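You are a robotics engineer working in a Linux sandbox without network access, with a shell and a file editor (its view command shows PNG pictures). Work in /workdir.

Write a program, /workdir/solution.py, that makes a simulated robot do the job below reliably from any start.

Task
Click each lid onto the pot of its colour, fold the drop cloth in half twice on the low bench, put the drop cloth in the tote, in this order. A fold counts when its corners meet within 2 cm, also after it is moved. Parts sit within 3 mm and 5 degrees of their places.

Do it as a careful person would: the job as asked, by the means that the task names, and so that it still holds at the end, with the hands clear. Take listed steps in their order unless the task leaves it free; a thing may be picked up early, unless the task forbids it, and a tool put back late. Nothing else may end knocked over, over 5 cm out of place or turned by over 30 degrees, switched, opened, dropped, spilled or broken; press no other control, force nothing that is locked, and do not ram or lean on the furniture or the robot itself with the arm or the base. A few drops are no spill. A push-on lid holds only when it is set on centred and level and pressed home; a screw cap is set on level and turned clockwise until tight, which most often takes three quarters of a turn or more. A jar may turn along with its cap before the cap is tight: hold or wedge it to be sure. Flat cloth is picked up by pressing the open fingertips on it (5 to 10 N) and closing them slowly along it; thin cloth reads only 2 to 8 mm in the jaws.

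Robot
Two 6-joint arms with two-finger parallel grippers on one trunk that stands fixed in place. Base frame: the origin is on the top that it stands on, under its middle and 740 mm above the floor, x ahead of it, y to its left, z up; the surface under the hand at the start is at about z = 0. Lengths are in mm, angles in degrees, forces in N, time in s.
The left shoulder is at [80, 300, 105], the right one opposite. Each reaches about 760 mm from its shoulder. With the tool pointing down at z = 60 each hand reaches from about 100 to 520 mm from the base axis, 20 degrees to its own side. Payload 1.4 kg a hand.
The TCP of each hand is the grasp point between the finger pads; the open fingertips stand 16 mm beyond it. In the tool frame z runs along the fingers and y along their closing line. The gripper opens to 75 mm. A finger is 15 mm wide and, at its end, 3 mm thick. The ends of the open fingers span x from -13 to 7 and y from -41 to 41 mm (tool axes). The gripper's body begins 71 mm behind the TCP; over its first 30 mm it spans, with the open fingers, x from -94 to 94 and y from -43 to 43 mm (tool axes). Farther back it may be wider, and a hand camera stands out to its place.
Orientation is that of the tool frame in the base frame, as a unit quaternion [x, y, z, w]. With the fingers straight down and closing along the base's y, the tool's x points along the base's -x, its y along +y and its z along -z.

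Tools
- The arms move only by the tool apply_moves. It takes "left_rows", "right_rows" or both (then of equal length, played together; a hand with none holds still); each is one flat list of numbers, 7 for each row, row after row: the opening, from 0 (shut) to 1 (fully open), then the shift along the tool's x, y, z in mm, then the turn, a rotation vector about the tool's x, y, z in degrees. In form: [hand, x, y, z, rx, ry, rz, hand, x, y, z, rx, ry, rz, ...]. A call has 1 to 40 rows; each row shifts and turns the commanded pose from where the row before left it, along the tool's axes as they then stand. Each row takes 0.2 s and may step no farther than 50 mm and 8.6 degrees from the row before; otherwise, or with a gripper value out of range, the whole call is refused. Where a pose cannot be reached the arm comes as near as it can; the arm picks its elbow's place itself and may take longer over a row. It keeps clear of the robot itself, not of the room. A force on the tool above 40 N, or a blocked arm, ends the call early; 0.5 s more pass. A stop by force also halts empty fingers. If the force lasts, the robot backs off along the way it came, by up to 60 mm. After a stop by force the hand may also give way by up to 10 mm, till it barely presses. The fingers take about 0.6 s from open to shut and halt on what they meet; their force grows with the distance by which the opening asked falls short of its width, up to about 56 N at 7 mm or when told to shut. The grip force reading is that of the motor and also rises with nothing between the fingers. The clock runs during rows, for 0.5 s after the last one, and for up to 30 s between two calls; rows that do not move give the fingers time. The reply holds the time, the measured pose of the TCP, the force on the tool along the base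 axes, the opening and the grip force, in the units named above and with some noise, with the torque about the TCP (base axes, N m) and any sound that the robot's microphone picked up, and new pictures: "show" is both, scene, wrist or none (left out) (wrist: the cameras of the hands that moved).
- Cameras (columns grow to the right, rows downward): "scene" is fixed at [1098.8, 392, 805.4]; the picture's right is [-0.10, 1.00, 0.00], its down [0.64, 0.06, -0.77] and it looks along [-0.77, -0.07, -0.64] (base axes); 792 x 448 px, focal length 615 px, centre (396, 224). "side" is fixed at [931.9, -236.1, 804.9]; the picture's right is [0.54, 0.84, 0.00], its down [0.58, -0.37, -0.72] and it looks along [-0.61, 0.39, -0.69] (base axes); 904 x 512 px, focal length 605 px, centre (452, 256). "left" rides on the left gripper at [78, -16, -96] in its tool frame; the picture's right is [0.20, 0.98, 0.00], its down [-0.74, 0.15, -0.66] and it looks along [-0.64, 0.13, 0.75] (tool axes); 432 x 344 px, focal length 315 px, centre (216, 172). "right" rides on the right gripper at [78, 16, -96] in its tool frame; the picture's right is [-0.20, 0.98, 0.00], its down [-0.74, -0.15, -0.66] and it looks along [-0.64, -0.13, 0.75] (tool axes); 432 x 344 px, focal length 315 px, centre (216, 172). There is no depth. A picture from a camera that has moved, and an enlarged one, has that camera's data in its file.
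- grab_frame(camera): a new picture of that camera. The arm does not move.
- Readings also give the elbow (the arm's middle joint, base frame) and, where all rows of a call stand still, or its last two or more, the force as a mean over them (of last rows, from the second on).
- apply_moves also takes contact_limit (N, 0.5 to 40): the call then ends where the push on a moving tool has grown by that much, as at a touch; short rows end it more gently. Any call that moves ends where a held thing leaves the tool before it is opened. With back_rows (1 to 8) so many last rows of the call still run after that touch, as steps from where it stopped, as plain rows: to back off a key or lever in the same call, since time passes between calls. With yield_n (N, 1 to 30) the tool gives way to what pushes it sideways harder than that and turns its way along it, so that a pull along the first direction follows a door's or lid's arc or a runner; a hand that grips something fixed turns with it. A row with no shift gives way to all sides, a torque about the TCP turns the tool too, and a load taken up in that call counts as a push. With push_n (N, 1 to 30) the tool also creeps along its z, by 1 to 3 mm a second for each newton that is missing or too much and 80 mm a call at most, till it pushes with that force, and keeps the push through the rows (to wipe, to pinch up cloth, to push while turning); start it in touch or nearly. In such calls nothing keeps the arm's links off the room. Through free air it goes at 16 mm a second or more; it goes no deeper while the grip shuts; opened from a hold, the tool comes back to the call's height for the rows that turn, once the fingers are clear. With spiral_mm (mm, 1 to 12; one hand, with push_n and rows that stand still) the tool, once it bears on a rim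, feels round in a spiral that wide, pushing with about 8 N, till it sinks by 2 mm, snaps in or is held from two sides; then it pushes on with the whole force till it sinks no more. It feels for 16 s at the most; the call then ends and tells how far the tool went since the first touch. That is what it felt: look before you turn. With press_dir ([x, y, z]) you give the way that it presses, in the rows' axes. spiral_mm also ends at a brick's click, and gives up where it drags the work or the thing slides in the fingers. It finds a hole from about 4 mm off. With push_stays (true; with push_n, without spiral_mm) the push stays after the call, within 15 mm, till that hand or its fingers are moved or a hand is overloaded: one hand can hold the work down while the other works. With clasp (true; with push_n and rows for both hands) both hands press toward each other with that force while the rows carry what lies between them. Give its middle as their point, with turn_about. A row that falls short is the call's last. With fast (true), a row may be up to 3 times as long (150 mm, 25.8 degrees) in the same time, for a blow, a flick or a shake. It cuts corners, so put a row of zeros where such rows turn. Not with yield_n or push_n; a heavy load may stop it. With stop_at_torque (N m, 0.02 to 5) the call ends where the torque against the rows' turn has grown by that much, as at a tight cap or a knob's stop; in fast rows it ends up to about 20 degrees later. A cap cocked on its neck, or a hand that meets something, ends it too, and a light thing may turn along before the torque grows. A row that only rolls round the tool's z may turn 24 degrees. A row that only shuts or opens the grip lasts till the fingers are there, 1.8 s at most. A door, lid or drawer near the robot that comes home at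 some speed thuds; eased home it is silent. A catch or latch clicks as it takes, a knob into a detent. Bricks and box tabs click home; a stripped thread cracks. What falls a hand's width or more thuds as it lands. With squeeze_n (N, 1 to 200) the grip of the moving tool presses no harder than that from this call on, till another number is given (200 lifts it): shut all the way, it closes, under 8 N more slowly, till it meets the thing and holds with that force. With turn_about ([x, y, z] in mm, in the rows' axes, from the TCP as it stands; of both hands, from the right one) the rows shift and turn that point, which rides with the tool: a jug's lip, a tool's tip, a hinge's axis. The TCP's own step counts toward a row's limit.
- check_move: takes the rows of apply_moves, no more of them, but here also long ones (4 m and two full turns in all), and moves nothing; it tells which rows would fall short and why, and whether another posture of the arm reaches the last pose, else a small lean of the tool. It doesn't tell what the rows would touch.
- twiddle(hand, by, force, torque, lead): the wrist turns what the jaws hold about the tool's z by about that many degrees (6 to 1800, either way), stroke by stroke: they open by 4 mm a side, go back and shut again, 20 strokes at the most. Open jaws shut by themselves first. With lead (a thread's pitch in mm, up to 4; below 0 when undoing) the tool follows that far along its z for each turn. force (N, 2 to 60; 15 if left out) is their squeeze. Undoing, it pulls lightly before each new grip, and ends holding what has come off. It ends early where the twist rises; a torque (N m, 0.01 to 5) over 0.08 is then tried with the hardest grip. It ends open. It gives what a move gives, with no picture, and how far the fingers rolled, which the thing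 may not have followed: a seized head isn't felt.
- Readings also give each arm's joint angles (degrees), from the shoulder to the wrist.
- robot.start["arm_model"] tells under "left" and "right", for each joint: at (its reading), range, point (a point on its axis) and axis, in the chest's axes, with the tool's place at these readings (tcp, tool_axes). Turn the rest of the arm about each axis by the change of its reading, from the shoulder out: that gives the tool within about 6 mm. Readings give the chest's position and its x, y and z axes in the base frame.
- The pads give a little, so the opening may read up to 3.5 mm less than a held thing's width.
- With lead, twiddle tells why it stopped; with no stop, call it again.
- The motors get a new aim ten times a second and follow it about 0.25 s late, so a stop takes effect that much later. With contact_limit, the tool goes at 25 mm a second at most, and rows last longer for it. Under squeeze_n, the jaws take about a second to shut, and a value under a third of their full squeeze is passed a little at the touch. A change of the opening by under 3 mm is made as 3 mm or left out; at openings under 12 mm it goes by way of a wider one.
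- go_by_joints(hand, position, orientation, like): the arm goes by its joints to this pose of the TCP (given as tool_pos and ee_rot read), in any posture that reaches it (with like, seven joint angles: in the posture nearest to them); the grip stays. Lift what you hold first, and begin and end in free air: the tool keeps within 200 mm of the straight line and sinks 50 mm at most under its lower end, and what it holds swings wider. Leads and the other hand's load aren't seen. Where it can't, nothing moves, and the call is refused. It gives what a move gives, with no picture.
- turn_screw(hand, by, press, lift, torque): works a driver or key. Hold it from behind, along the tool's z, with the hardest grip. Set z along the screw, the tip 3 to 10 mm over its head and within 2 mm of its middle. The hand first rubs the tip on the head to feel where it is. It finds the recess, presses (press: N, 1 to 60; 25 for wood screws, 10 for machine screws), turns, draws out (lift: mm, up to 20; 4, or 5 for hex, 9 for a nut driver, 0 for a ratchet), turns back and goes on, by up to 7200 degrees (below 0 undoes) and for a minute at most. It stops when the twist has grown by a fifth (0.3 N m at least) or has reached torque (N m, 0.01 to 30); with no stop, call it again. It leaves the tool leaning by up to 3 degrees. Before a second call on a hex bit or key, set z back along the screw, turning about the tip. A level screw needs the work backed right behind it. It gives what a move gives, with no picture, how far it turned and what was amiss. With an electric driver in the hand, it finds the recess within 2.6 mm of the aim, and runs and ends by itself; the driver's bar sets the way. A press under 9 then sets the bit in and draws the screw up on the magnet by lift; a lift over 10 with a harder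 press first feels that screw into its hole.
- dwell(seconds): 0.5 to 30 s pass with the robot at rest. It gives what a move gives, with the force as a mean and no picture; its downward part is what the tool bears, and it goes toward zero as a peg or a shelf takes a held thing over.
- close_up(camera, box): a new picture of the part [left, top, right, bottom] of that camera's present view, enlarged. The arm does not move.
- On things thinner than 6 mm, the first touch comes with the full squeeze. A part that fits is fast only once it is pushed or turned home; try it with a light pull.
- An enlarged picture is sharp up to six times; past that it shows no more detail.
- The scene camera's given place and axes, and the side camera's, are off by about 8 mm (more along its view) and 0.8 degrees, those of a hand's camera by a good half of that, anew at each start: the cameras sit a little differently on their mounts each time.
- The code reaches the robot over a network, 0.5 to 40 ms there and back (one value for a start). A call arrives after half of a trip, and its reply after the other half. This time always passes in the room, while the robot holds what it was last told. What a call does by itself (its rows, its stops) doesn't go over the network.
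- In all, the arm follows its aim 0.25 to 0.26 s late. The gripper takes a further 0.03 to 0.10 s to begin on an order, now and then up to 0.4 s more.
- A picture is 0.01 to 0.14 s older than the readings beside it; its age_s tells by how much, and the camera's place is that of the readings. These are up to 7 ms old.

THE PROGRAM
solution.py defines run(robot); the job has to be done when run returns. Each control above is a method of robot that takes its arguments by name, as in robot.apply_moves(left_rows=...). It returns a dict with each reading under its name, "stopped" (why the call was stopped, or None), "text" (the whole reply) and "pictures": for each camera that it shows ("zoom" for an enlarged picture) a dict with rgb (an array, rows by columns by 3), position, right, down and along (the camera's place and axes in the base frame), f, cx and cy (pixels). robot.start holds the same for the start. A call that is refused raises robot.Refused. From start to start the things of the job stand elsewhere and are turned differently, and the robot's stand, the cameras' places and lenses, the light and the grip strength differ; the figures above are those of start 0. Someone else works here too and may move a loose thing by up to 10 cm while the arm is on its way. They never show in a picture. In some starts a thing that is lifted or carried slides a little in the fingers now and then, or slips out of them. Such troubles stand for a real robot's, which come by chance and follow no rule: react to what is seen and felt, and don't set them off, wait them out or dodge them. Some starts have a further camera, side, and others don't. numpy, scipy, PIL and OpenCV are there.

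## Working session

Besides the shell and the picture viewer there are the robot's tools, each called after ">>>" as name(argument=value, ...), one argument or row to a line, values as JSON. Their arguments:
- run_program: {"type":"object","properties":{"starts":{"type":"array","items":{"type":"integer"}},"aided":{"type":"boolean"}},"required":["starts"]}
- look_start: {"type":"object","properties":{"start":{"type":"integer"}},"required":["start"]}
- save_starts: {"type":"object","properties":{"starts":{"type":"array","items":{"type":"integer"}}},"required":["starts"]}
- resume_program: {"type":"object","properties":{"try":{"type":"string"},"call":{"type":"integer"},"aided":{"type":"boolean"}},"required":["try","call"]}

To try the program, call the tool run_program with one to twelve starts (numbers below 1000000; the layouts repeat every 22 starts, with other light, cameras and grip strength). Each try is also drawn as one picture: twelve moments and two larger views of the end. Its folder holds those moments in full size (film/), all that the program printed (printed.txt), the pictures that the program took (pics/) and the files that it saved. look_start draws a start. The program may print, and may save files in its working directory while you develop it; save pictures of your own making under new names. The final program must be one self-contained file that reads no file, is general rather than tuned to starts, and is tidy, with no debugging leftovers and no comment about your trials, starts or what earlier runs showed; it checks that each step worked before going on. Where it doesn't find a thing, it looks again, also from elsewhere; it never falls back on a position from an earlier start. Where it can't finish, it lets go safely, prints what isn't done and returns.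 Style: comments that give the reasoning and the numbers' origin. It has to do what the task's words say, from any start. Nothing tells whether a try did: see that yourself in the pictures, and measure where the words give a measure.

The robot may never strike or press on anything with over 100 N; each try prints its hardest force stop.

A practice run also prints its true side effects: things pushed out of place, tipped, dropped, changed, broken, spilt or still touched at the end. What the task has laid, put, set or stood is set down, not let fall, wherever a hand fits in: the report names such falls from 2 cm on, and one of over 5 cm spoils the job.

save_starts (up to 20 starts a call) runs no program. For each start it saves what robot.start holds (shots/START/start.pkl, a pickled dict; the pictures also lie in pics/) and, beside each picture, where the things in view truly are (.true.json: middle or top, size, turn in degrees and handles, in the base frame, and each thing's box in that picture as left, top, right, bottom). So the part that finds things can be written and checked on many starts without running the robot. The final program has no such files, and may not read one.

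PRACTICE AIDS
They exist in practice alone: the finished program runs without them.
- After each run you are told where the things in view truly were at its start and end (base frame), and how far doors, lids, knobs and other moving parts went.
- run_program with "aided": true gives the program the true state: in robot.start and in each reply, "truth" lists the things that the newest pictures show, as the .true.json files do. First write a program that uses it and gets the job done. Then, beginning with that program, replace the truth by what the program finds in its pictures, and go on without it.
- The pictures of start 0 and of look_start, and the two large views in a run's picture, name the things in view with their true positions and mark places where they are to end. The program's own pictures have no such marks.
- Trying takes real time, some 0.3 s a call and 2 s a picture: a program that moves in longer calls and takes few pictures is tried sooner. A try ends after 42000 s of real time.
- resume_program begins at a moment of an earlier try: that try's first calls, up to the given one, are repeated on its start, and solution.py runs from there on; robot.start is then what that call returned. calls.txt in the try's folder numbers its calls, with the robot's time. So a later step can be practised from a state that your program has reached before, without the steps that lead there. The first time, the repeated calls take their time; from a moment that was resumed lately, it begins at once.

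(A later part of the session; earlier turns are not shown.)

```bash
cd /workdir/dev; cat > an2.py <<'E'
from pots0 import *
import pickle,sys
np.set_printoptions(precision=2,suppress=True,linewidth=170)
res,g=pickle.load(open('pnp.pkl','rb'))
def torque(h,q):
    P,A,R=chain(h,q)
    coms=[((P[1]+P[2])/2,1.2,1),((P[2]+P[3])/2,.9,2),((P[3]+P[4])/2,.45,3),(P[4]+R@[0,0,50],.9,5)]
    o=[P[0],P[1],P[2],P[3],P[4],P[4]]
    return np.array([sum(np.cross(c-o[j],[0,0,-9.81*m])@A[j] for c,m,k in coms if k>=j)/1000 for j in range(6)])
def view(h,d,x,mode):
    q=d['q0'];dq=np.radians(x[:6])
    if 'g' in mode: dq=dq+np.radians(np.r_[0,x[12:15],0,0]*d['tau'])
    if 'b' in mode: dq=dq+np.radians(x[15:21]*np.clip(d['lag']/.4,-1,1))
    if 's' in mode: dq=dq+np.radians(x[21:27]*(q-d['qm']))
    p0,R0=fk(h,q);p,R=fk(h,q+dq);v0=d['v0']
    w=View.__new__(View);w.__dict__=dict(v0.__dict__)
    w.c=p+R@(R0.T@(v0.c-p0)+x[6:9]);w.M=v0.M@R0@Ro.from_rotvec(np.radians(x[9:12])).as_matrix().T@R.T
    return w,p,R
for (s,h),D in res.items():
    D=[d for d in D if d['e']<.7]
    for d in D:
        d['q0']=ik(h,d['p'],d['R']);d['tau']=torque(h,d['q0']);d['lag']=np.degrees(ik(h,*d['cmd'])-d['q0'])
        m=d['m'];objs=d['objs']
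        d['P']=np.array([[*objs[j][2],g[zk]]+g[rk]*u for j,rk,zk,u,e,n in m]);d['E']=np.array([k[4] for k in m]);d['N']=np.array([k[5] for k in m])
        r=((d['v'].px(d['P'])-d['E'])*d['N']).sum(1);k=abs(r)<1.5
        d['P'],d['N']=d['P'][k],d['N'][k];d['E']=d['v'].px(d['P'])
    qm=np.mean([d['q0'] for d in D],0)
    for d in D:d['qm']=qm
    for mode in ('','g','gb','gbs'):
        sig=np.r_[[3]*6,[3]*3,[.4]*3,[.5,.5,1],[.3]*6,[1]*6]
        def f(x): return np.concatenate([((view(h,d,x,mode)[0].px(d['P'])-d['E'])*d['N']).sum(1)*.3 for d in D]+[x/sig])
        r=least_squares(f,np.zeros(27));x=r.x
        print(s,h,mode.ljust(3),'rms px %.2f'%(np.sqrt(np.mean(r.fun[:-27]**2))/.3),x[:6],x[6:9],x[9:12],x[12:15] if 'g' in mode else '',x[15:21] if 'b' in mode else '',x[21:] if 's' in mode else '')
E
time python3 an2.py
```

```text
9 right     rms px 1.17 [ 1.17 -0.72  1.11 -0.72 -4.11 -0.41] [-4.56  2.59  1.76] [ 0.39  0.49 -0.15]   
9 right g   rms px 0.93 [ 1.04  0.78 -1.86  0.79 -3.97 -0.34] [-1.12  3.93  6.67] [ 0.64 -0.28 -0.15] [-0.08  0.18  0.8 ]  
9 right gb  rms px 0.81 [ 1.13  0.62 -2.51  0.77 -4.02 -0.38] [-1.09  3.64  6.71] [ 0.62 -0.15 -0.12] [-0.06  0.33  0.65] [-0.16 -0.05 -0.03 -0.03 -0.04 -0.21] 
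9 right gbs rms px 0.61 [ 1.15  1.59 -0.04 -0.68 -4.15 -0.37] [-1.25  3.62 -1.68] [ 0.65 -0.02 -0.15] [-0.15  0.09 -0.47] [-0.22 -0.08  0.    0.04 -0.05 -0.05] [-1.18 -0.18 -0.23  0.23  0.61 -0.45]
9 left     rms px 1.43 [ 0.74  0.42  0.92  0.27  0.94 -2.41] [-4.84  7.25  3.76] [ 0.32  0.3  -0.2 ]   
9 left g   rms px 1.28 [ 0.71  2.8  -0.84  1.86  0.99 -2.3 ] [-1.5   5.18  6.69] [-0.12 -0.51 -0.21] [-0.14 -0.13  0.85]  
9 left gb  rms px 0.68 [ 0.63  2.84 -0.51  1.59  1.09 -2.16] [-2.66  5.38  3.12] [-0.13 -0.24 -0.17] [-0.15 -0.07 -0.18] [-0.28 -0.02  0.04 -0.02 -0.07 -0.09] 
9 left gbs rms px 0.45 [ 0.71  0.81  1.36  1.59  0.99 -2.28] [-2.7   5.59  3.19] [-0.07 -0.17 -0.2 ] [ 0.16 -0.51  0.37] [-0.2  -0.03  0.01 -0.01 -0.09 -0.09] [-1.76 -0.68  1.34  1.12 -0.56 -0.03]
6 right     rms px 1.76 [ 1.34 -0.14  0.85  1.38 -1.04  0.26] [-7.44 -3.2  -4.6 ] [-0.12  0.98  0.27]   
6 right g   rms px 1.34 [ 1.24  2.14 -8.02  4.13 -0.96  0.18] [-2.45 -3.01  2.96] [-0.14 -0.23  0.22] [-0.12  1.18 -0.02]  
6 right gb  rms px 0.94 [ 1.51  2.31 -4.65  3.62 -1.19 -0.07] [-2.59 -3.94  0.34] [-0.3  -0.28  0.19] [-0.12  0.53  0.61] [-0.31 -0.09 -0.04 -0.08 -0.04  0.02] 
6 right gbs rms px 0.87 [ 1.48  3.89 -3.54  3.09 -1.17 -0.15] [-2.24 -4.13 -2.43] [-0.35 -0.32  0.18] [-0.36  0.43 -0.12] [-0.31 -0.11 -0.05 -0.07 -0.08  0.18] [-0.29  0.9  -0.52 -0.73  0.53 -0.42]
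18 right     rms px 2.55 [-0.57 -1.11  2.48 -0.34 -1.18  4.09] [-9.74 -7.14  2.46] [-0.41  1.59  0.33]   
18 right g   rms px 1.59 [-0.82  3.2  -9.59  4.4  -0.82  4.1 ] [-2.11 -3.3  16.4 ] [ 0.77 -0.23  0.14] [-0.27  1.34  0.27]  
18 right gb  rms px 1.39 [ -0.72   3.3  -10.88   4.37  -0.87   4.11] [-1.75 -3.84 15.11] [ 0.67 -0.28  0.15] [-0.25  1.64 -0.4 ] [-0.18 -0.01  0.02 -0.08  0.06 -0.12] 
18 right gbs rms px 0.87 [-0.84  3.83 -6.85  1.85 -0.97  4.33] [-0.5  -3.27  0.24] [ 0.73 -0.4   0.09] [-0.09  1.2  -1.19] [-0.22 -0.02  0.02  0.   -0.06 -0.01] [-2.67 -1.58  0.23  1.58  0.94 -0.42]
18 left     rms px 1.24 [ 1.73 -0.04  1.28  1.2  -0.57 -1.01] [ 4.05  5.85 -0.21] [ 0.35 -0.12 -0.26]   
18 left g   rms px 1.16 [ 1.79  2.07 -1.26  2.53 -0.68 -1.03] [ 6.41  4.33 -0.11] [-0.05 -0.67 -0.23] [-0.13  0.19 -0.53]  
18 left gb  rms px 0.79 [ 1.58  2.57  1.87  1.74 -0.41 -0.81] [ 6.57  4.34 -4.55] [-0.05 -0.5  -0.2 ] [-0.15 -0.38 -0.34] [-0.3  -0.04  0.01 -0.03 -0.12 -0.2 ] 
18 left gbs rms px 0.59 [ 1.68 -1.63  3.15  1.38 -0.54 -0.95] [ 6.25  4.5  -4.49] [ 0.   -0.44 -0.21] [ 0.41 -0.61  0.35] [-0.23 -0.02  0.01 -0.01 -0.09 -0.2 ] [-1.51 -2.99  0.76  1.28 -0.87 -0.07]
real	0m10.767s
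user	0m20.197s
sys	0m0.123s
```

```bash
cd /workdir/dev; cat >> rob.py <<'E'
def azim(h,p): return np.degrees(np.arctan2(p[1]-300*SIDE[h],p[0]-60))
def easy(h,p,roll=0,least=0):
    az=azim(h,p)
    for t in range(least,121,3):
        R=tool(az,t,az)@rz(np.radians(roll))
        if margin(h,p,R)>4: return R
    raise ValueError(('no reach',h,p))
def line(b,h,p,roll=0,least=0,n=6):
    p0=b.cmd[h][0];p=np.array(p,float)
    return [(p0+(p-p0)*t,easy(h,p0+(p-p0)*t,roll,least)) for t in np.linspace(0,1,n+1)[1:]]
E
cat > /workdir/solution.py <<'E'
import sys,pickle; sys.path.insert(0,'/workdir/dev')
from rob import *
from cam import *
def run(robot):
    b=Bot(robot);h='right'
    V={c:View(robot.start['pictures'][c]) for c in('scene','side')}
    def look(tag):
        for c in V: b.pic(c)
        c=b.cloth();print(tag,c['own_corners'],c['lies_open'],c['top_z'])
    C=np.array(b.cloth()['own_corners']);k=C[2];print(C)
    b.go('left',[200,520,150],easy('left',[200,520,150]))
    b.grip[h]=.6
    p=np.array([k[0]+8,k[1]+8,100]);b.go(h,p,easy(h,p));b.pic(h)
    p[2]=22;b.go(h,p,easy(h,p),step=15);b.show(h,'low');b.pic(h)
    b.play({h:[[.6,0,0,0,0,0,0]]*5},push_n=6);b.show(h,'press');b.pic(h)
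    b.grip[h]=0;b.play({h:[[g,0,0,0,0,0,0] for g in np.linspace(.55,0,8)]},push_n=6);b.show(h,'shut');b.pic(h)
    b.play({h:[[0,0,0,0,0,0,0]]*3});b.show(h,'rest')
    b.cmd[h]=b.pose(h)
    b.path(h,line(b,h,[380,-170,200]));b.show(h,'up');b.pic(h);look('up')
    b.path(h,line(b,h,[400,-170,620]));b.show(h,'up');b.pic(h);look('top')
    b.path(h,line(b,h,[400,50,620]));
    b.path(h,line(b,h,[400,-400,120],n=10));look('laid')
E
```

```text
(no output)
```

>>> run_program(
  starts=[14],
  aided=true,
)

```text
start 14: the program ran to its end; ended at 28 s after 22 calls; force stops 0; side effects: none; picture: runs/007_start14/film.png
truly, at the start (base frame, mm): pot lid middle [505.0, -539.0, 19.0], turned 90.0 degrees; pot lid middle [606.0, -557.0, 17.0], turned -102.0 degrees; pot lid middle [336.0, -526.0, 19.0], turned 15.0 degrees; pot lid middle [433.0, -523.0, 19.0], turned -173.0 degrees; drop cloth middle [376.0, -151.0, 23.0], its own corners [[318.0, -49.0, 7.0], [354.0, -150.0, 1.0], [272.0, -235.0, 1.0], [443.0, -167.0, 43.0]], 15% lying open; low bench top [300.0, -120.0, 0.0], turned 90.0 degrees; tote top [470.0, 280.0, 4.0], turned 91.0 degrees; tote middle [470.0, 280.0, 30.0], turned 91.0 degrees; paint pot board middle [465.0, -485.0, 9.0], turned 90.0 degrees; paint pot strip middle [465.0, -449.0, 33.0], turned 90.0 degrees
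truly, at the end (base frame, mm): pot lid middle [505.0, -539.0, 19.0], turned 90.0 degrees; pot lid middle [606.0, -557.0, 17.0], turned -102.0 degrees; pot lid middle [336.0, -526.0, 19.0], turned 15.0 degrees; pot lid middle [433.0, -523.0, 19.0], turned -173.0 degrees; drop cloth middle [376.0, -151.0, 23.0], its own corners [[318.0, -49.0, 7.0], [354.0, -150.0, 1.0], [272.0, -235.0, 1.0], [443.0, -167.0, 43.0]], 15% lying open; low bench top [300.0, -120.0, 0.0], turned 90.0 degrees; tote top [470.0, 280.0, 4.0], turned 91.0 degrees; paint pot strip middle [465.0, -449.0, 33.0], turned 90.0 degrees; paint pot board middle [465.0, -485.0, 9.0], turned 90.0 degrees; tote middle [470.0, 280.0, 30.0], turned 91.0 degrees; filler spreader middle [-231.0, 407.0, 169.0], turned -85.0 degrees
[[ 318.  -49.    7.]
 [ 354. -150.    1.]
 [ 272. -235.    1.]
 [ 443. -167.   43.]]
low t=6.9 right pos [ 276.1 -228.8  101.2] off [-3.9 -1.8 79.2] rot [0.4 0.3 0.5] F [-2.6, -0.8, -0.4] open 45.0 0.0
press t=8.5 right pos [ 280.9 -226.9   92.1] off [ 0.9  0.1 70.1] rot [ 0.7 -0.7  0.4] F [-0.4, -0.6, 0.8] open 45.0 0.0
shut t=10.7 right pos [ 281.5 -226.9   74.8] off [ 1.5  0.1 52.8] rot [ 0.6 -0.6  0.2] F [0.2, -0.2, 1.8] open 0.0 43.8
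rest t=11.9 right pos [ 281.9 -226.8   74.6] off [ 1.9  0.2 52.6] rot [ 0.6 -0.7  0.2] F [0.9, -0.1, 0.6] open 0.0 44.0
up t=13.6 right pos [ 376.1 -173.   190.8] off [-3.9 -3.  -9.2] rot [-0.6  1.4 -0.2] F [-0.7, -1.8, -1.1] open 0.0 44.2
up [[318.0, -49.0, 7.0], [354.0, -150.0, 1.0], [272.0, -235.0, 1.0], [443.0, -167.0, 43.0]] 0.15 70.0
up t=18.1 right pos [ 403.4 -166.7  605.6] off [  3.4   3.3 -14.4] rot [-1.   2.1 -0.1] F [-0.9, -0.8, -2.1] open 0.0 43.9
top [[318.0, -49.0, 7.0], [354.0, -150.0, 1.0], [272.0, -235.0, 1.0], [443.0, -167.0, 43.0]] 0.15 70.0
laid [[318.0, -49.0, 7.0], [354.0, -150.0, 1.0], [272.0, -235.0, 1.0], [443.0, -167.0, 43.0]] 0.15 70.0
```

```bash
cd /workdir/dev; sed -i 's/np.asarray(way\[-1\]\[0\],float)/np.array(way[-1][0],float)/; s/cur\[h\]=(np.asarray(p1,float),R1)/cur[h]=(np.array(p1,float),R1)/' rob.py
```

```text
(no output)
```

>>> run_program(
  starts=[14],
  aided=true,
)

```text
start 14: the program ran to its end; ended at 30 s after 22 calls; force stops 0; side effects: drop cloth is still touched; picture: runs/008_start14/film.png
truly, at the start (base frame, mm): pot lid middle [505.0, -539.0, 19.0], turned 90.0 degrees; pot lid middle [606.0, -557.0, 17.0], turned -102.0 degrees; pot lid middle [336.0, -526.0, 19.0], turned 15.0 degrees; pot lid middle [433.0, -523.0, 19.0], turned -173.0 degrees; drop cloth middle [376.0, -151.0, 23.0], its own corners [[318.0, -49.0, 7.0], [354.0, -150.0, 1.0], [272.0, -235.0, 1.0], [443.0, -167.0, 43.0]], 15% lying open; low bench top [300.0, -120.0, 0.0], turned 90.0 degrees; tote top [470.0, 280.0, 4.0], turned 91.0 degrees; tote middle [470.0, 280.0, 30.0], turned 91.0 degrees; paint pot board middle [465.0, -485.0, 9.0], turned 90.0 degrees; paint pot strip middle [465.0, -449.0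, 33.0], turned 90.0 degrees
truly, at the end (base frame, mm): pot lid middle [505.0, -539.0, 19.0], turned 90.0 degrees; pot lid middle [606.0, -557.0, 17.0], turned -102.0 degrees; pot lid middle [336.0, -526.0, 19.0], turned 15.0 degrees; pot lid middle [433.0, -523.0, 19.0], turned -173.0 degrees; drop cloth middle [443.0, -190.0, 27.0], its own corners [[435.0, -10.0, 1.0], [481.0, -108.0, 1.0], [382.0, -325.0, 23.0], [484.0, -324.0, 1.0]], 23% lying open; low bench top [300.0, -120.0, 0.0], turned 90.0 degrees; tote top [470.0, 280.0, 4.0], turned 91.0 degrees; paint pot strip middle [465.0, -449.0, 33.0], turned 90.0 degrees; paint pot board middle [465.0, -485.0, 9.0], turned 90.0 degrees; tote middle [470.0, 280.0, 30.0], turned 91.0 degrees; filler spreader middle [-231.0, 407.0, 169.0], turned -85.0 degrees
[[ 318.  -49.    7.]
 [ 354. -150.    1.]
 [ 272. -235.    1.]
 [ 443. -167.   43.]]
low t=7.9 right pos [ 279.5 -227.    27.5] off [-0.5  0.   5.5] rot [ 0.6 -0.   0.3] F [0.0, -0.7, 0.3] open 45.0 0.1
press t=9.5 right pos [ 282.5 -226.3   19. ] off [ 2.5  0.7 -3. ] rot [ 0.8 -0.7  0.4] F [-1.0, -0.5, 5.9] open 44.9 0.0
shut t=11.9 right pos [ 284.  -230.9   18.1] off [ 4.  -3.9 -3.9] rot [-1.1 -1.3  0.3] F [0.2, -1.5, 7.1] open 0.0 53.4
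rest t=13.1 right pos [ 283.9 -231.    18.1] off [ 3.9 -4.  -3.9] rot [-1.1 -1.3  0.3] F [-0.2, -1.6, 7.7] open 0.0 53.5
up t=16.0 right pos [ 379.6 -174.9  177.7] off [ -0.4  -4.9 -22.3] rot [-0.5  3.9 -0.4] F [0.1, -1.4, -2.0] open 0.0 53.4
up [[318.0, -49.0, 6.0], [353.0, -150.0, 1.0], [385.0, -126.0, 73.0], [461.0, -123.0, 1.0]] 0.13 183.0
up t=20.3 right pos [ 408.8 -177.8  595.6] off [  8.8  -7.8 -24.4] rot [-0.4  3.5 -0.1] F [-2.1, -0.4, -2.6] open 0.0 53.9
top [[440.0, -106.0, 101.0], [492.0, -198.0, 153.0], [387.0, -154.0, 507.0], [485.0, -171.0, 429.0]] 0.09 622.0
laid [[435.0, -10.0, 1.0], [481.0, -108.0, 1.0], [381.0, -325.0, 23.0], [484.0, -324.0, 1.0]] 0.23 106.0
```

```bash
cd /workdir/dev; cat > pics.py <<'E'
import sys,glob
from cam import *
run=glob.glob('/workdir/runs/'+sys.argv[1]+'*')[0]
pat=sys.argv[2] if len(sys.argv)>2 else ''
cols=int(sys.argv[3]) if len(sys.argv)>3 else 4
a,z=(int(sys.argv[4]),int(sys.argv[5])) if len(sys.argv)>5 else (1,9999)
import re
fs=[f for f in sorted(glob.glob(run+'/pics/*.png'),key=lambda f:int(f.split('/')[-1].split('_')[0])) if re.search(pat,f.split('/')[-1]) and a<=int(f.split('/')[-1].split('_')[0])<=z]
ims=[]
W=1600//cols
for f in fs:
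    im=cv2.imread(f)[:,:,::-1];k=min(W/im.shape[1],W*.66/im.shape[0]);im=cv2.resize(im,None,fx=k,fy=k,interpolation=cv2.INTER_AREA)
    cv2.putText(im,f.split('/')[-1][:-4],(4,14),0,.45,(255,0,255),1);ims.append(im)
print(len(ims));sheet(ims,cols,'/workdir/view/a.png')
E
python3 pics.py 008 '' 3
```

```text
12
```

View /workdir/view/a.png

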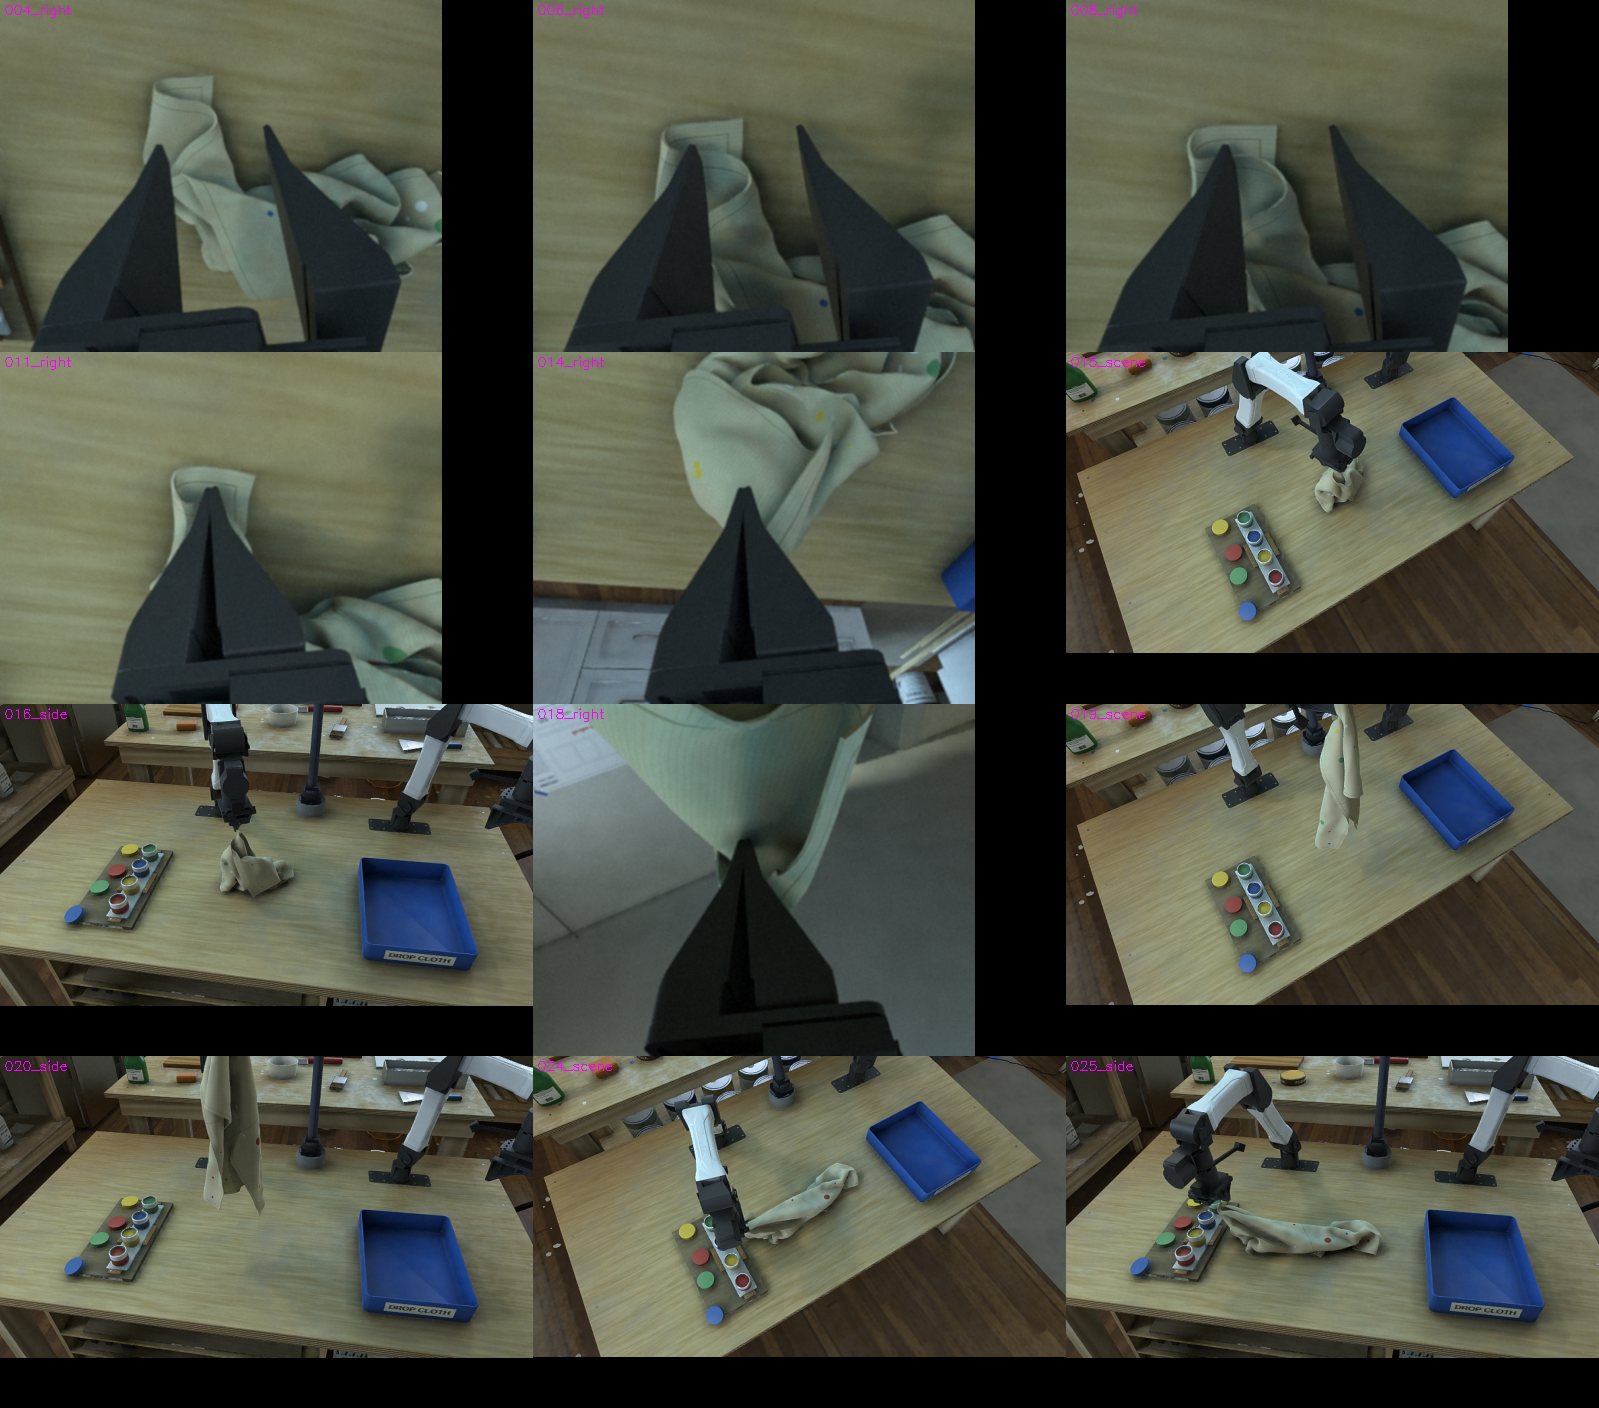

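```bash
cd /workdir/dev; cat > an3.py <<'E'
from pots0 import *
import pickle,sys
sys.path.insert(0,'..');from truth import things
res,g=pickle.load(open('pnp.pkl','rb'))
def ortho(v,x0,y0,nx,ny,k=1.,z=0):
    X,Y=np.meshgrid(x0+np.arange(nx)*k,y0+np.arange(ny)*k,indexing='ij')
    u=v.px(np.dstack([X,Y,0*X+z])).astype(np.float32)
    return cv2.remap(v.rgb,u[...,0],u[...,1],cv2.INTER_LINEAR)
def hp(im):
    L=np.log(im.astype(np.float32).mean(2)+5);return cv2.GaussianBlur(L,(0,0),1)-cv2.GaussianBlur(L,(0,0),6)
ims=[]
for s,h,idx in ((9,'right',3),(9,'left',3),(6,'right',1)):
    log,fixed,truth=pickle.load(open(f'../runs/006_start{s}/log.pkl','rb'))
    objs=objects(things(s));c=objs[5][2]
    vs=[pnp(View(p),objs,g,prior=(8,2))[0] for p in fixed]+[res[(s,h)][idx]['v'],res[(s,h)][idx+4]['v']]
    for v in vs:
        o=ortho(v,c[0]-150,c[1]-250,400,440);ims.append(np.clip(128+hp(o)*2500,0,255).astype(np.uint8))
sheet(ims,4,'../view/a.png')
E
python3 an3.py
```

```text
(no output)
```

View /workdir/view/a.png

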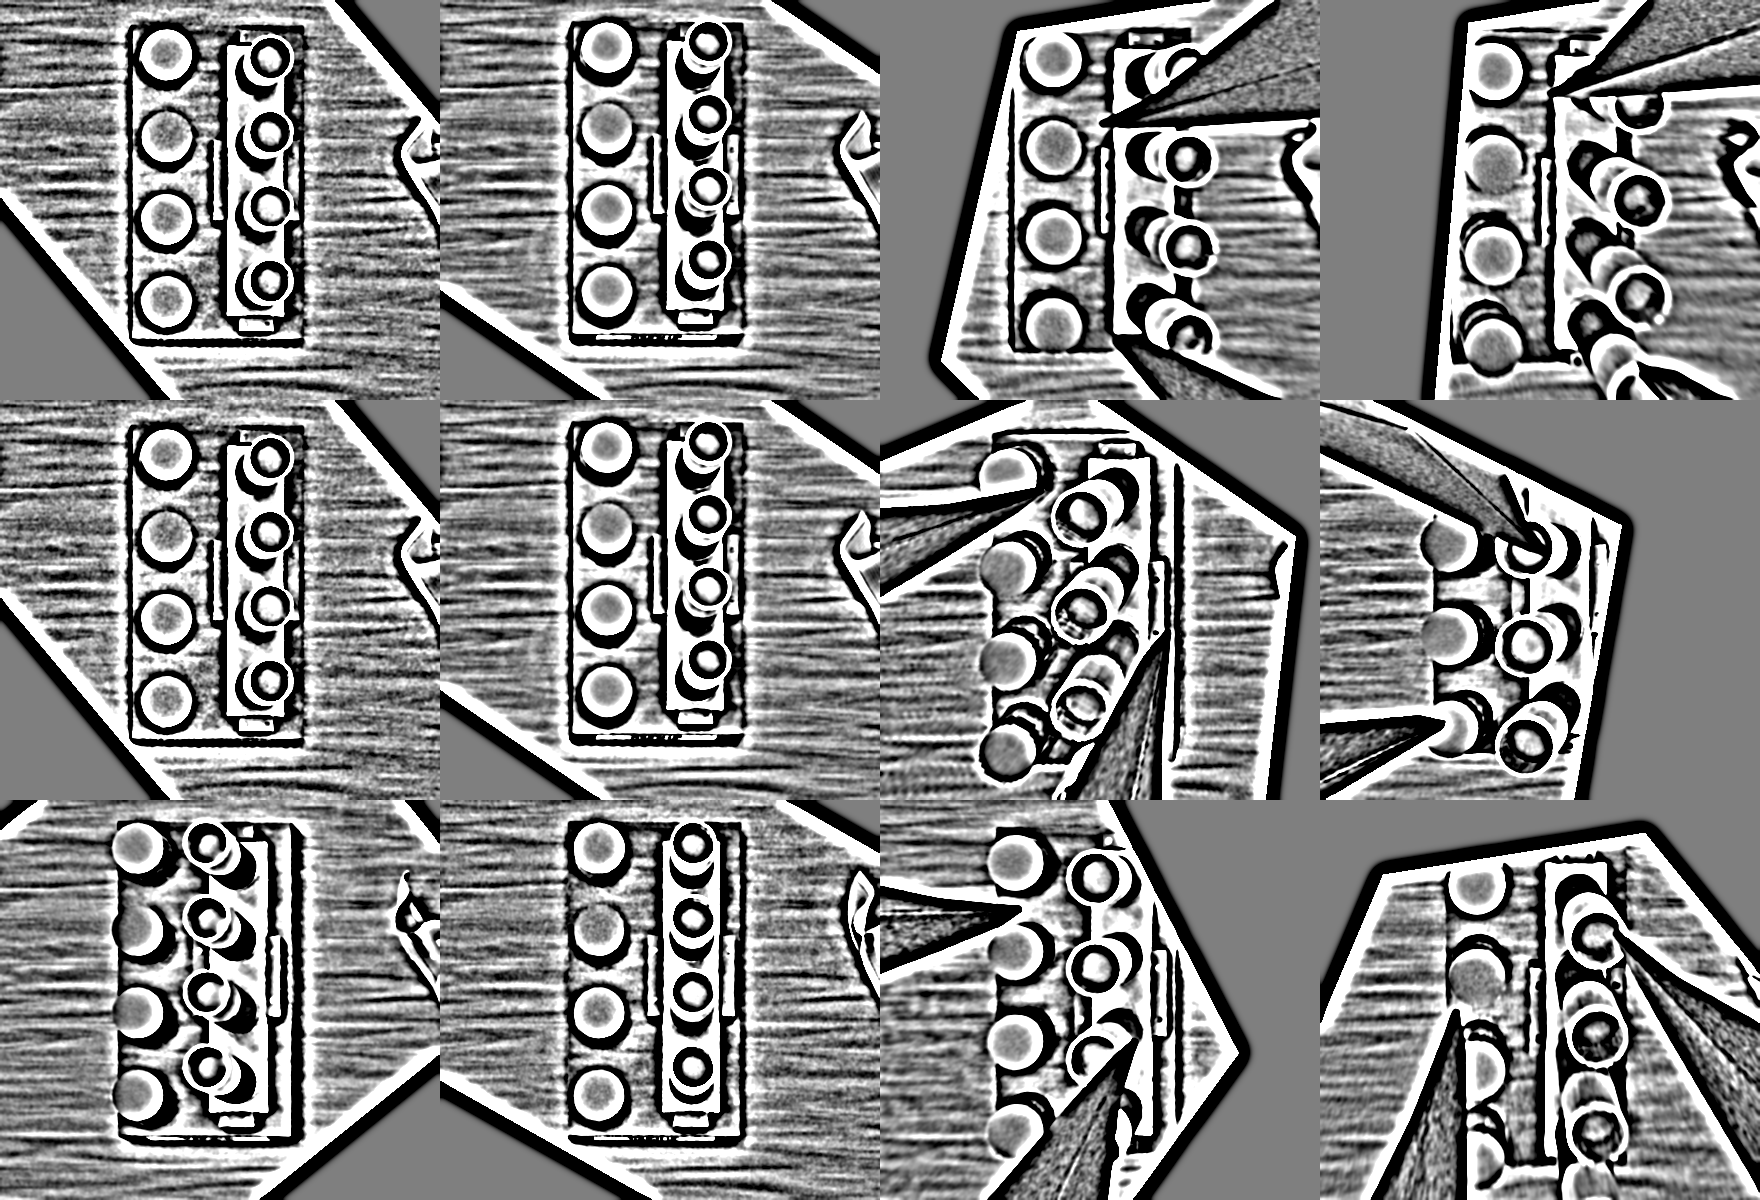

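```bash
cat > /workdir/solution.py <<'E'
import sys,pickle; sys.path.insert(0,'/workdir/dev')
from rob import *
from cam import *
def run(robot):
    b=Bot(robot);h='right';np.set_printoptions(precision=2);T=[];L=[]
    b.grip[h]=0
    for xy,tilt,roll,sw in (((150,-140),0,0,0),((600,-340),28,0,0),((230,-450),20,70,50)):
        az=azim(h,xy);R=tool(az+roll,tilt,az+sw)
        b.path(h,line(b,h,[*b.cmd[h][0][:2],150]))
        b.path(h,line(b,h,[*xy,150]));b.go(h,[*xy,70],R)
        for z in (30,18,10,2,-6,-14):
            if not b.go(h,[*xy,z],R,step=5): break
            b.play({h:[[0,0,0,0,0,0,0]]*4})
            q=ik(h,*b.pose(h));lag=ik(h,*b.cmd[h])-q;P,A,_=chain(h,q);o=[P[0],P[1],P[2],P[3],P[4],P[4]]
            F=np.array(b.last[h+'_mean force']);M=np.array(b.last[h+'_ft_torque'])
            tau=-np.array([A[j]@(np.cross((P[5]-o[j])/1000,F)+M) for j in range(6)])
            print(z,b.pose(h)[0],F,'lag',np.degrees(lag),'tau',tau);T.append(tau);L.append(lag)
        b.go(h,[*xy,70],R)
    T=np.array(T);L=np.array(L);print((T*L).sum(0)/(L*L).sum(0))
E
```

```text
(no output)
```

>>> run_program(
  starts=[6,1],
)

```text
start 6: the program ran to its end; ended at 75 s after 48 calls; force stops 0; side effects: none; picture: runs/009_start6/film.png
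truly, at the start (base frame, mm): pot lid middle [505.0, -539.0, 19.0], turned 90.0 degrees; pot lid middle [585.0, -539.0, 19.0], turned 90.0 degrees; pot lid middle [345.0, -539.0, 19.0], turned 90.0 degrees; pot lid middle [425.0, -539.0, 19.0], turned 90.0 degrees; drop cloth middle [420.0, -156.0, 30.0], its own corners [[355.0, -50.0, 1.0], [401.0, -169.0, 1.0], [360.0, -283.0, 15.0], [526.0, -175.0, 61.0]], 15% lying open; low bench top [300.0, -120.0, 0.0], turned 90.0 degrees; tote top [498.0, 195.0, 4.0], turned 97.0 degrees; tote middle [498.0, 195.0, 30.0], turned 97.0 degrees; paint pot board middle [465.0, -485.0, 9.0], turned 90.0 degrees; paint pot strip middle [465.0, -449.0, 33.0], turned 90.0 degrees
truly, at the end (base frame, mm): pot lid middle [505.0, -539.0, 19.0], turned 90.0 degrees; pot lid middle [585.0, -539.0, 19.0], turned 90.0 degrees; pot lid middle [345.0, -539.0, 19.0], turned 90.0 degrees; pot lid middle [425.0, -539.0, 19.0], turned 90.0 degrees; drop cloth middle [420.0, -156.0, 30.0], its own corners [[355.0, -50.0, 1.0], [401.0, -169.0, 1.0], [360.0, -283.0, 15.0], [526.0, -175.0, 61.0]], 15% lying open; low bench top [300.0, -120.0, 0.0], turned 90.0 degrees; tote top [498.0, 195.0, 4.0], turned 97.0 degrees; tote middle [498.0, 195.0, 30.0], turned 97.0 degrees; paint pot strip middle [465.0, -449.0, 33.0], turned 90.0 degrees; paint pot board middle [465.0, -485.0, 9.0], turned 90.0 degrees
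30 [ 150.6 -137.    34.1] [ 0.07 -0.09  1.26] lag [ 0.1   0.58  0.64 -0.38 -0.3   0.54] tau [ 0.05  0.17  0.19 -0.1  -0.01  0.03]
18 [ 150.5 -137.8   22. ] [-0.19 -0.07  0.85] lag [ 0.15  0.64  0.55 -0.5  -0.26  0.49] tau [ 0.03  0.07  0.05 -0.13 -0.05  0.06]
10 [ 149.9 -137.9   16.8] [0.23 0.54 6.7 ] lag [ 0.08  0.98  0.94 -1.33 -0.32  0.57] tau [-0.01  1.16  1.45 -0.14 -0.02  0.  ]
2 [ 149.9 -137.9   16.3] [-0.08  1.09 15.16] lag [ 0.08  1.92  2.01 -3.34 -0.32  0.57] tau [-0.11  2.64  3.17 -0.36 -0.11  0.03]
-6 [ 149.8 -137.8   15.7] [ 0.01  0.94 23.53] lag [-0.07  2.96  2.99 -5.32 -0.16  0.72] tau [-0.03  4.06  4.73 -0.68 -0.14  0.07]
-14 [ 148.5 -140.2   13.2] [-0.59  0.83 28.48] lag [-0.02  3.65  3.67 -7.46 -0.22  0.66] tau [-0.14  4.81  5.41 -1.03 -0.19  0.07]
30 [ 601.  -339.4   37.8] [1.48 0.   0.89] lag [-0.19  0.6   0.52 -0.5   0.27 -0.45] tau [-0.11  0.52  0.61  0.37 -0.05 -0.04]
18 [ 601.6 -339.6   26.8] [ 1.15 -0.02  0.86] lag [-0.17  0.68  0.57 -0.5   0.29 -0.35] tau [-0.05  0.52  0.56  0.32  0.02 -0.04]
10 [ 602.  -339.8   23.5] [0.12 0.35 4.52] lag [-0.15  0.89  1.24 -1.26  0.27 -0.37] tau [-0.15  2.26  1.39  0.25 -0.    0.03]
2 [ 601.9 -340.    23. ] [-0.36  0.37  7.92] lag [-0.12  1.53  1.74 -2.15  0.25 -0.39] tau [-0.19  3.99  2.39  0.41 -0.03  0.  ]
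-6 [ 601.9 -339.9   22.5] [-0.8   0.43 10.93] lag [-0.13  2.3   2.   -2.85  0.21 -0.49] tau [-0.19  5.48  3.22  0.51 -0.04  0.02]
-14 [ 601.8 -339.8   21.8] [-2.37  0.36 13.14] lag [-0.14  2.91  2.54 -3.86  0.22 -0.48] tau [-0.14  6.5   3.53  0.33 -0.02 -0.04]
30 [ 230.3 -451.6   35.3] [0.16 0.46 1.21] lag [-0.14  0.46  0.9  -0.92  0.58  0.75] tau [-0.05  0.2   0.24 -0.03 -0.05  0.06]
18 [ 231.  -451.7   22.8] [0.05 0.29 1.06] lag [-0.23  0.51  0.73 -0.64  0.56  0.75] tau [-0.03  0.17  0.2  -0.03 -0.02  0.04]
10 [ 230.9 -451.8   21.5] [-1.43  1.75 11.66] lag [-0.19  1.3   1.84 -2.54  0.55  0.71] tau [-0.07  2.1   2.3  -0.2  -0.06  0.07]
2 [ 230.5 -451.9   21.2] [-3.35  2.91 21.69] lag [-0.09  2.34  3.04 -4.79  0.53  0.61] tau [ 0.    3.97  4.27 -0.35 -0.    0.08]
-6 [ 230.1 -450.8   18.7] [-5.59  3.71 29.29] lag [-0.29  3.15  3.92 -6.77  0.63  0.76] tau [ 0.13  5.31  5.5  -0.62  0.11  0.06]
-14 [ 228.5 -449.6   16.5] [-7.62  5.72 37.26] lag [-0.22  4.36  4.61 -8.92  0.61  0.91] tau [ 0.11  6.5   6.47 -1.16  0.11  0.18]
[11.9  93.5  80.74  5.13  3.07  5.01]

start 1: the program ran to its end; ended at 75 s after 48 calls; force stops 0; side effects: none; picture: runs/009_start1/film.png
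truly, at the start (base frame, mm): pot lid middle [505.0, -539.0, 19.0], turned 90.0 degrees; pot lid middle [585.0, -539.0, 19.0], turned 90.0 degrees; pot lid middle [345.0, -539.0, 19.0], turned 90.0 degrees; pot lid middle [425.0, -539.0, 19.0], turned 90.0 degrees; drop cloth middle [443.0, -222.0, 27.0], its own corners [[358.0, -126.0, 1.0], [416.0, -224.0, 1.0], [367.0, -324.0, 6.0], [522.0, -225.0, 1.0]], 15% lying open; low bench top [300.0, -120.0, 0.0], turned 90.0 degrees; tote top [486.0, 257.0, 4.0], turned 76.0 degrees; tote middle [486.0, 257.0, 30.0], turned 76.0 degrees; paint pot board middle [465.0, -485.0, 9.0], turned 90.0 degrees; paint pot strip middle [465.0, -449.0, 33.0], turned 90.0 degrees
truly, at the end (base frame, mm): pot lid middle [505.0, -539.0, 19.0], turned 90.0 degrees; pot lid middle [585.0, -539.0, 19.0], turned 90.0 degrees; pot lid middle [345.0, -539.0, 19.0], turned 90.0 degrees; pot lid middle [425.0, -539.0, 19.0], turned 90.0 degrees; drop cloth middle [443.0, -222.0, 27.0], its own corners [[358.0, -126.0, 1.0], [416.0, -224.0, 1.0], [367.0, -324.0, 6.0], [522.0, -225.0, 1.0]], 15% lying open; low bench top [300.0, -120.0, 0.0], turned 90.0 degrees; tote top [486.0, 257.0, 4.0], turned 76.0 degrees; tote middle [486.0, 257.0, 30.0], turned 76.0 degrees; paint pot strip middle [465.0, -449.0, 33.0], turned 90.0 degrees; paint pot board middle [465.0, -485.0, 9.0], turned 90.0 degrees
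30 [ 151.3 -138.4   33.6] [-0.34  0.04  0.87] lag [-0.03  0.8   0.34 -0.23  0.27  0.42] tau [-0.03  0.13  0.12 -0.07 -0.04  0.04]
18 [ 151.5 -137.9   21.5] [-0.07  0.16  0.94] lag [-0.01  0.62  0.46 -0.28  0.21  0.39] tau [ 0.    0.14  0.19 -0.04 -0.01  0.04]
10 [ 150.9 -138.8   16.7] [-0.22  0.52  7.61] lag [-0.02  1.    0.89 -1.34  0.19  0.4 ] tau [-0.03  1.23  1.48 -0.29 -0.06  0.07]
2 [ 150.5 -138.5   16.3] [ 0.85  0.76 15.52] lag [-0.17  1.94  1.99 -3.37  0.19  0.4 ] tau [ 0.1   2.59  3.18 -0.45  0.07  0.01]
-6 [ 150.6 -138.8   16.1] [ 0.3   0.81 23.57] lag [-0.08  3.03  3.01 -5.49  0.19  0.47] tau [-0.03  3.84  4.53 -0.9  -0.02  0.  ]
-14 [ 149.3 -140.9   13.2] [-0.57  0.21 29.41] lag [-0.14  3.56  3.72 -7.56  0.24  0.53] tau [-0.12  4.66  5.13 -1.46 -0.11  0.01]
30 [ 601.7 -338.1   45. ] [0.22 0.25 0.95] lag [-0.34  1.38  0.56 -0.61  0.49  0.35] tau [-0.09  0.47  0.33  0.08  0.01  0.04]
18 [ 601.6 -338.2   33.8] [0.02 0.27 1.35] lag [-0.32  1.7   0.13 -0.37  0.51  0.46] tau [-0.14  0.7   0.44  0.1  -0.05  0.02]
10 [ 601.7 -338.5   25.4] [0.15 0.09 1.12] lag [-0.25  1.69  0.07 -0.33  0.37  0.42] tau [-0.04  0.57  0.38  0.09  0.01  0.  ]
2 [ 601.4 -338.6   15.3] [-1.13 -0.15  0.92] lag [-0.24  1.4   0.21 -0.51  0.37  0.41] tau [ 0.16  0.33 -0.05 -0.23  0.08  0.01]
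-6 [ 601.8 -338.7   13.6] [-1.58  0.55  5.76] lag [-0.23  1.87  0.76 -1.3   0.36  0.4 ] tau [-0.23  2.81  1.4   0.03 -0.04  0.01]
-14 [ 601.7 -338.7   13.3] [-1.72  0.38 10.06] lag [-0.23  2.49  1.38 -2.41  0.36  0.4 ] tau [-0.1   5.01  2.75  0.31 -0.02  0.05]
30 [ 230.5 -451.6   34.8] [0.12 0.14 1.08] lag [-0.09  0.46  0.77 -0.78  0.43  0.35] tau [-0.02  0.22  0.3   0.04 -0.    0.01]
18 [ 229.9 -451.    22.2] [0.31 0.51 1.22] lag [-0.15  0.79  0.39 -0.59  0.52  0.53] tau [-0.12  0.18  0.23 -0.04 -0.07  0.03]
10 [ 228.5 -450.    14.4] [-0.82  1.13  6.54] lag [-0.05  0.76  0.56 -1.27  0.44  0.51] tau [-0.05  1.17  1.23 -0.13 -0.03  0.05]
2 [ 228.5 -450.1   14.1] [-2.55  2.74 14.75] lag [-0.02  1.73  1.8  -3.49  0.44  0.48] tau [-0.07  2.61  2.59 -0.4  -0.07  0.1 ]
-6 [ 228.1 -449.6   12.4] [-4.65  4.51 22.3 ] lag [ 0.    2.71  2.72 -5.49  0.37  0.45] tau [-0.04  3.88  3.62 -0.79 -0.03  0.18]
-14 [ 227.6 -449.3   11. ] [-7.54  6.77 33.53] lag [ 0.03  3.89  3.58 -7.5   0.41  0.8 ] tau [-0.05  5.81  5.3  -1.25 -0.04  0.21]
[16.02 73.21 82.84  8.86 -3.72  6.97]
```

```bash
cd /workdir/dev; cat > an4.py <<'E'
from cam import *
from kin import *
import pickle
np.set_printoptions(precision=2,suppress=True,linewidth=170)
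ims=[]
for s in range(0,24):
    d=pickle.load(open(f'../shots/{s}/start.pkl','rb'))
    for h in ('left','right'):
        p=np.array(d[h+'_tool_pos']);R=Ro.from_quat(d[h+'_ee_rot']).as_matrix();v=View(d['pictures'][h])
        if s<3: print(h,R.T@(v.c-p),(v.M@R).ravel(),v.f)
        if s<12:
          for y in (-38.5,38.5):
            u=v.px(p+R@[0,y,16]);a=np.round(u).astype(int)
            im=cv2.resize(v.rgb[a[1]-25:a[1]+25,a[0]-25:a[0]+25],None,fx=3,fy=3,interpolation=cv2.INTER_CUBIC)
            cv2.circle(im,(76,76),2,(255,0,0),-1);ims.append(im)
sheet(ims,12,'../view/a.png')
E
python3 an4.py
```

```text
left [ 77.32 -14.86 -96.41] [ 0.2   0.98 -0.   -0.74  0.15 -0.66 -0.64  0.13  0.75] 314.9
right [ 78.2   16.86 -95.62] [-0.2   0.98 -0.   -0.74 -0.15 -0.66 -0.64 -0.13  0.75] 314.9
left [ 77.24 -15.31 -96.38] [ 0.2   0.98  0.   -0.74  0.15 -0.66 -0.64  0.13  0.75] 314.9
right [ 78.19  17.41 -95.76] [-0.2   0.98 -0.   -0.74 -0.15 -0.66 -0.64 -0.13  0.75] 314.9
left [ 77.2  -15.31 -96.28] [ 0.2   0.98  0.   -0.74  0.15 -0.66 -0.64  0.13  0.76] 314.9
right [ 78.    16.92 -96.01] [-0.2   0.98  0.   -0.74 -0.15 -0.66 -0.64 -0.13  0.75] 314.9
```

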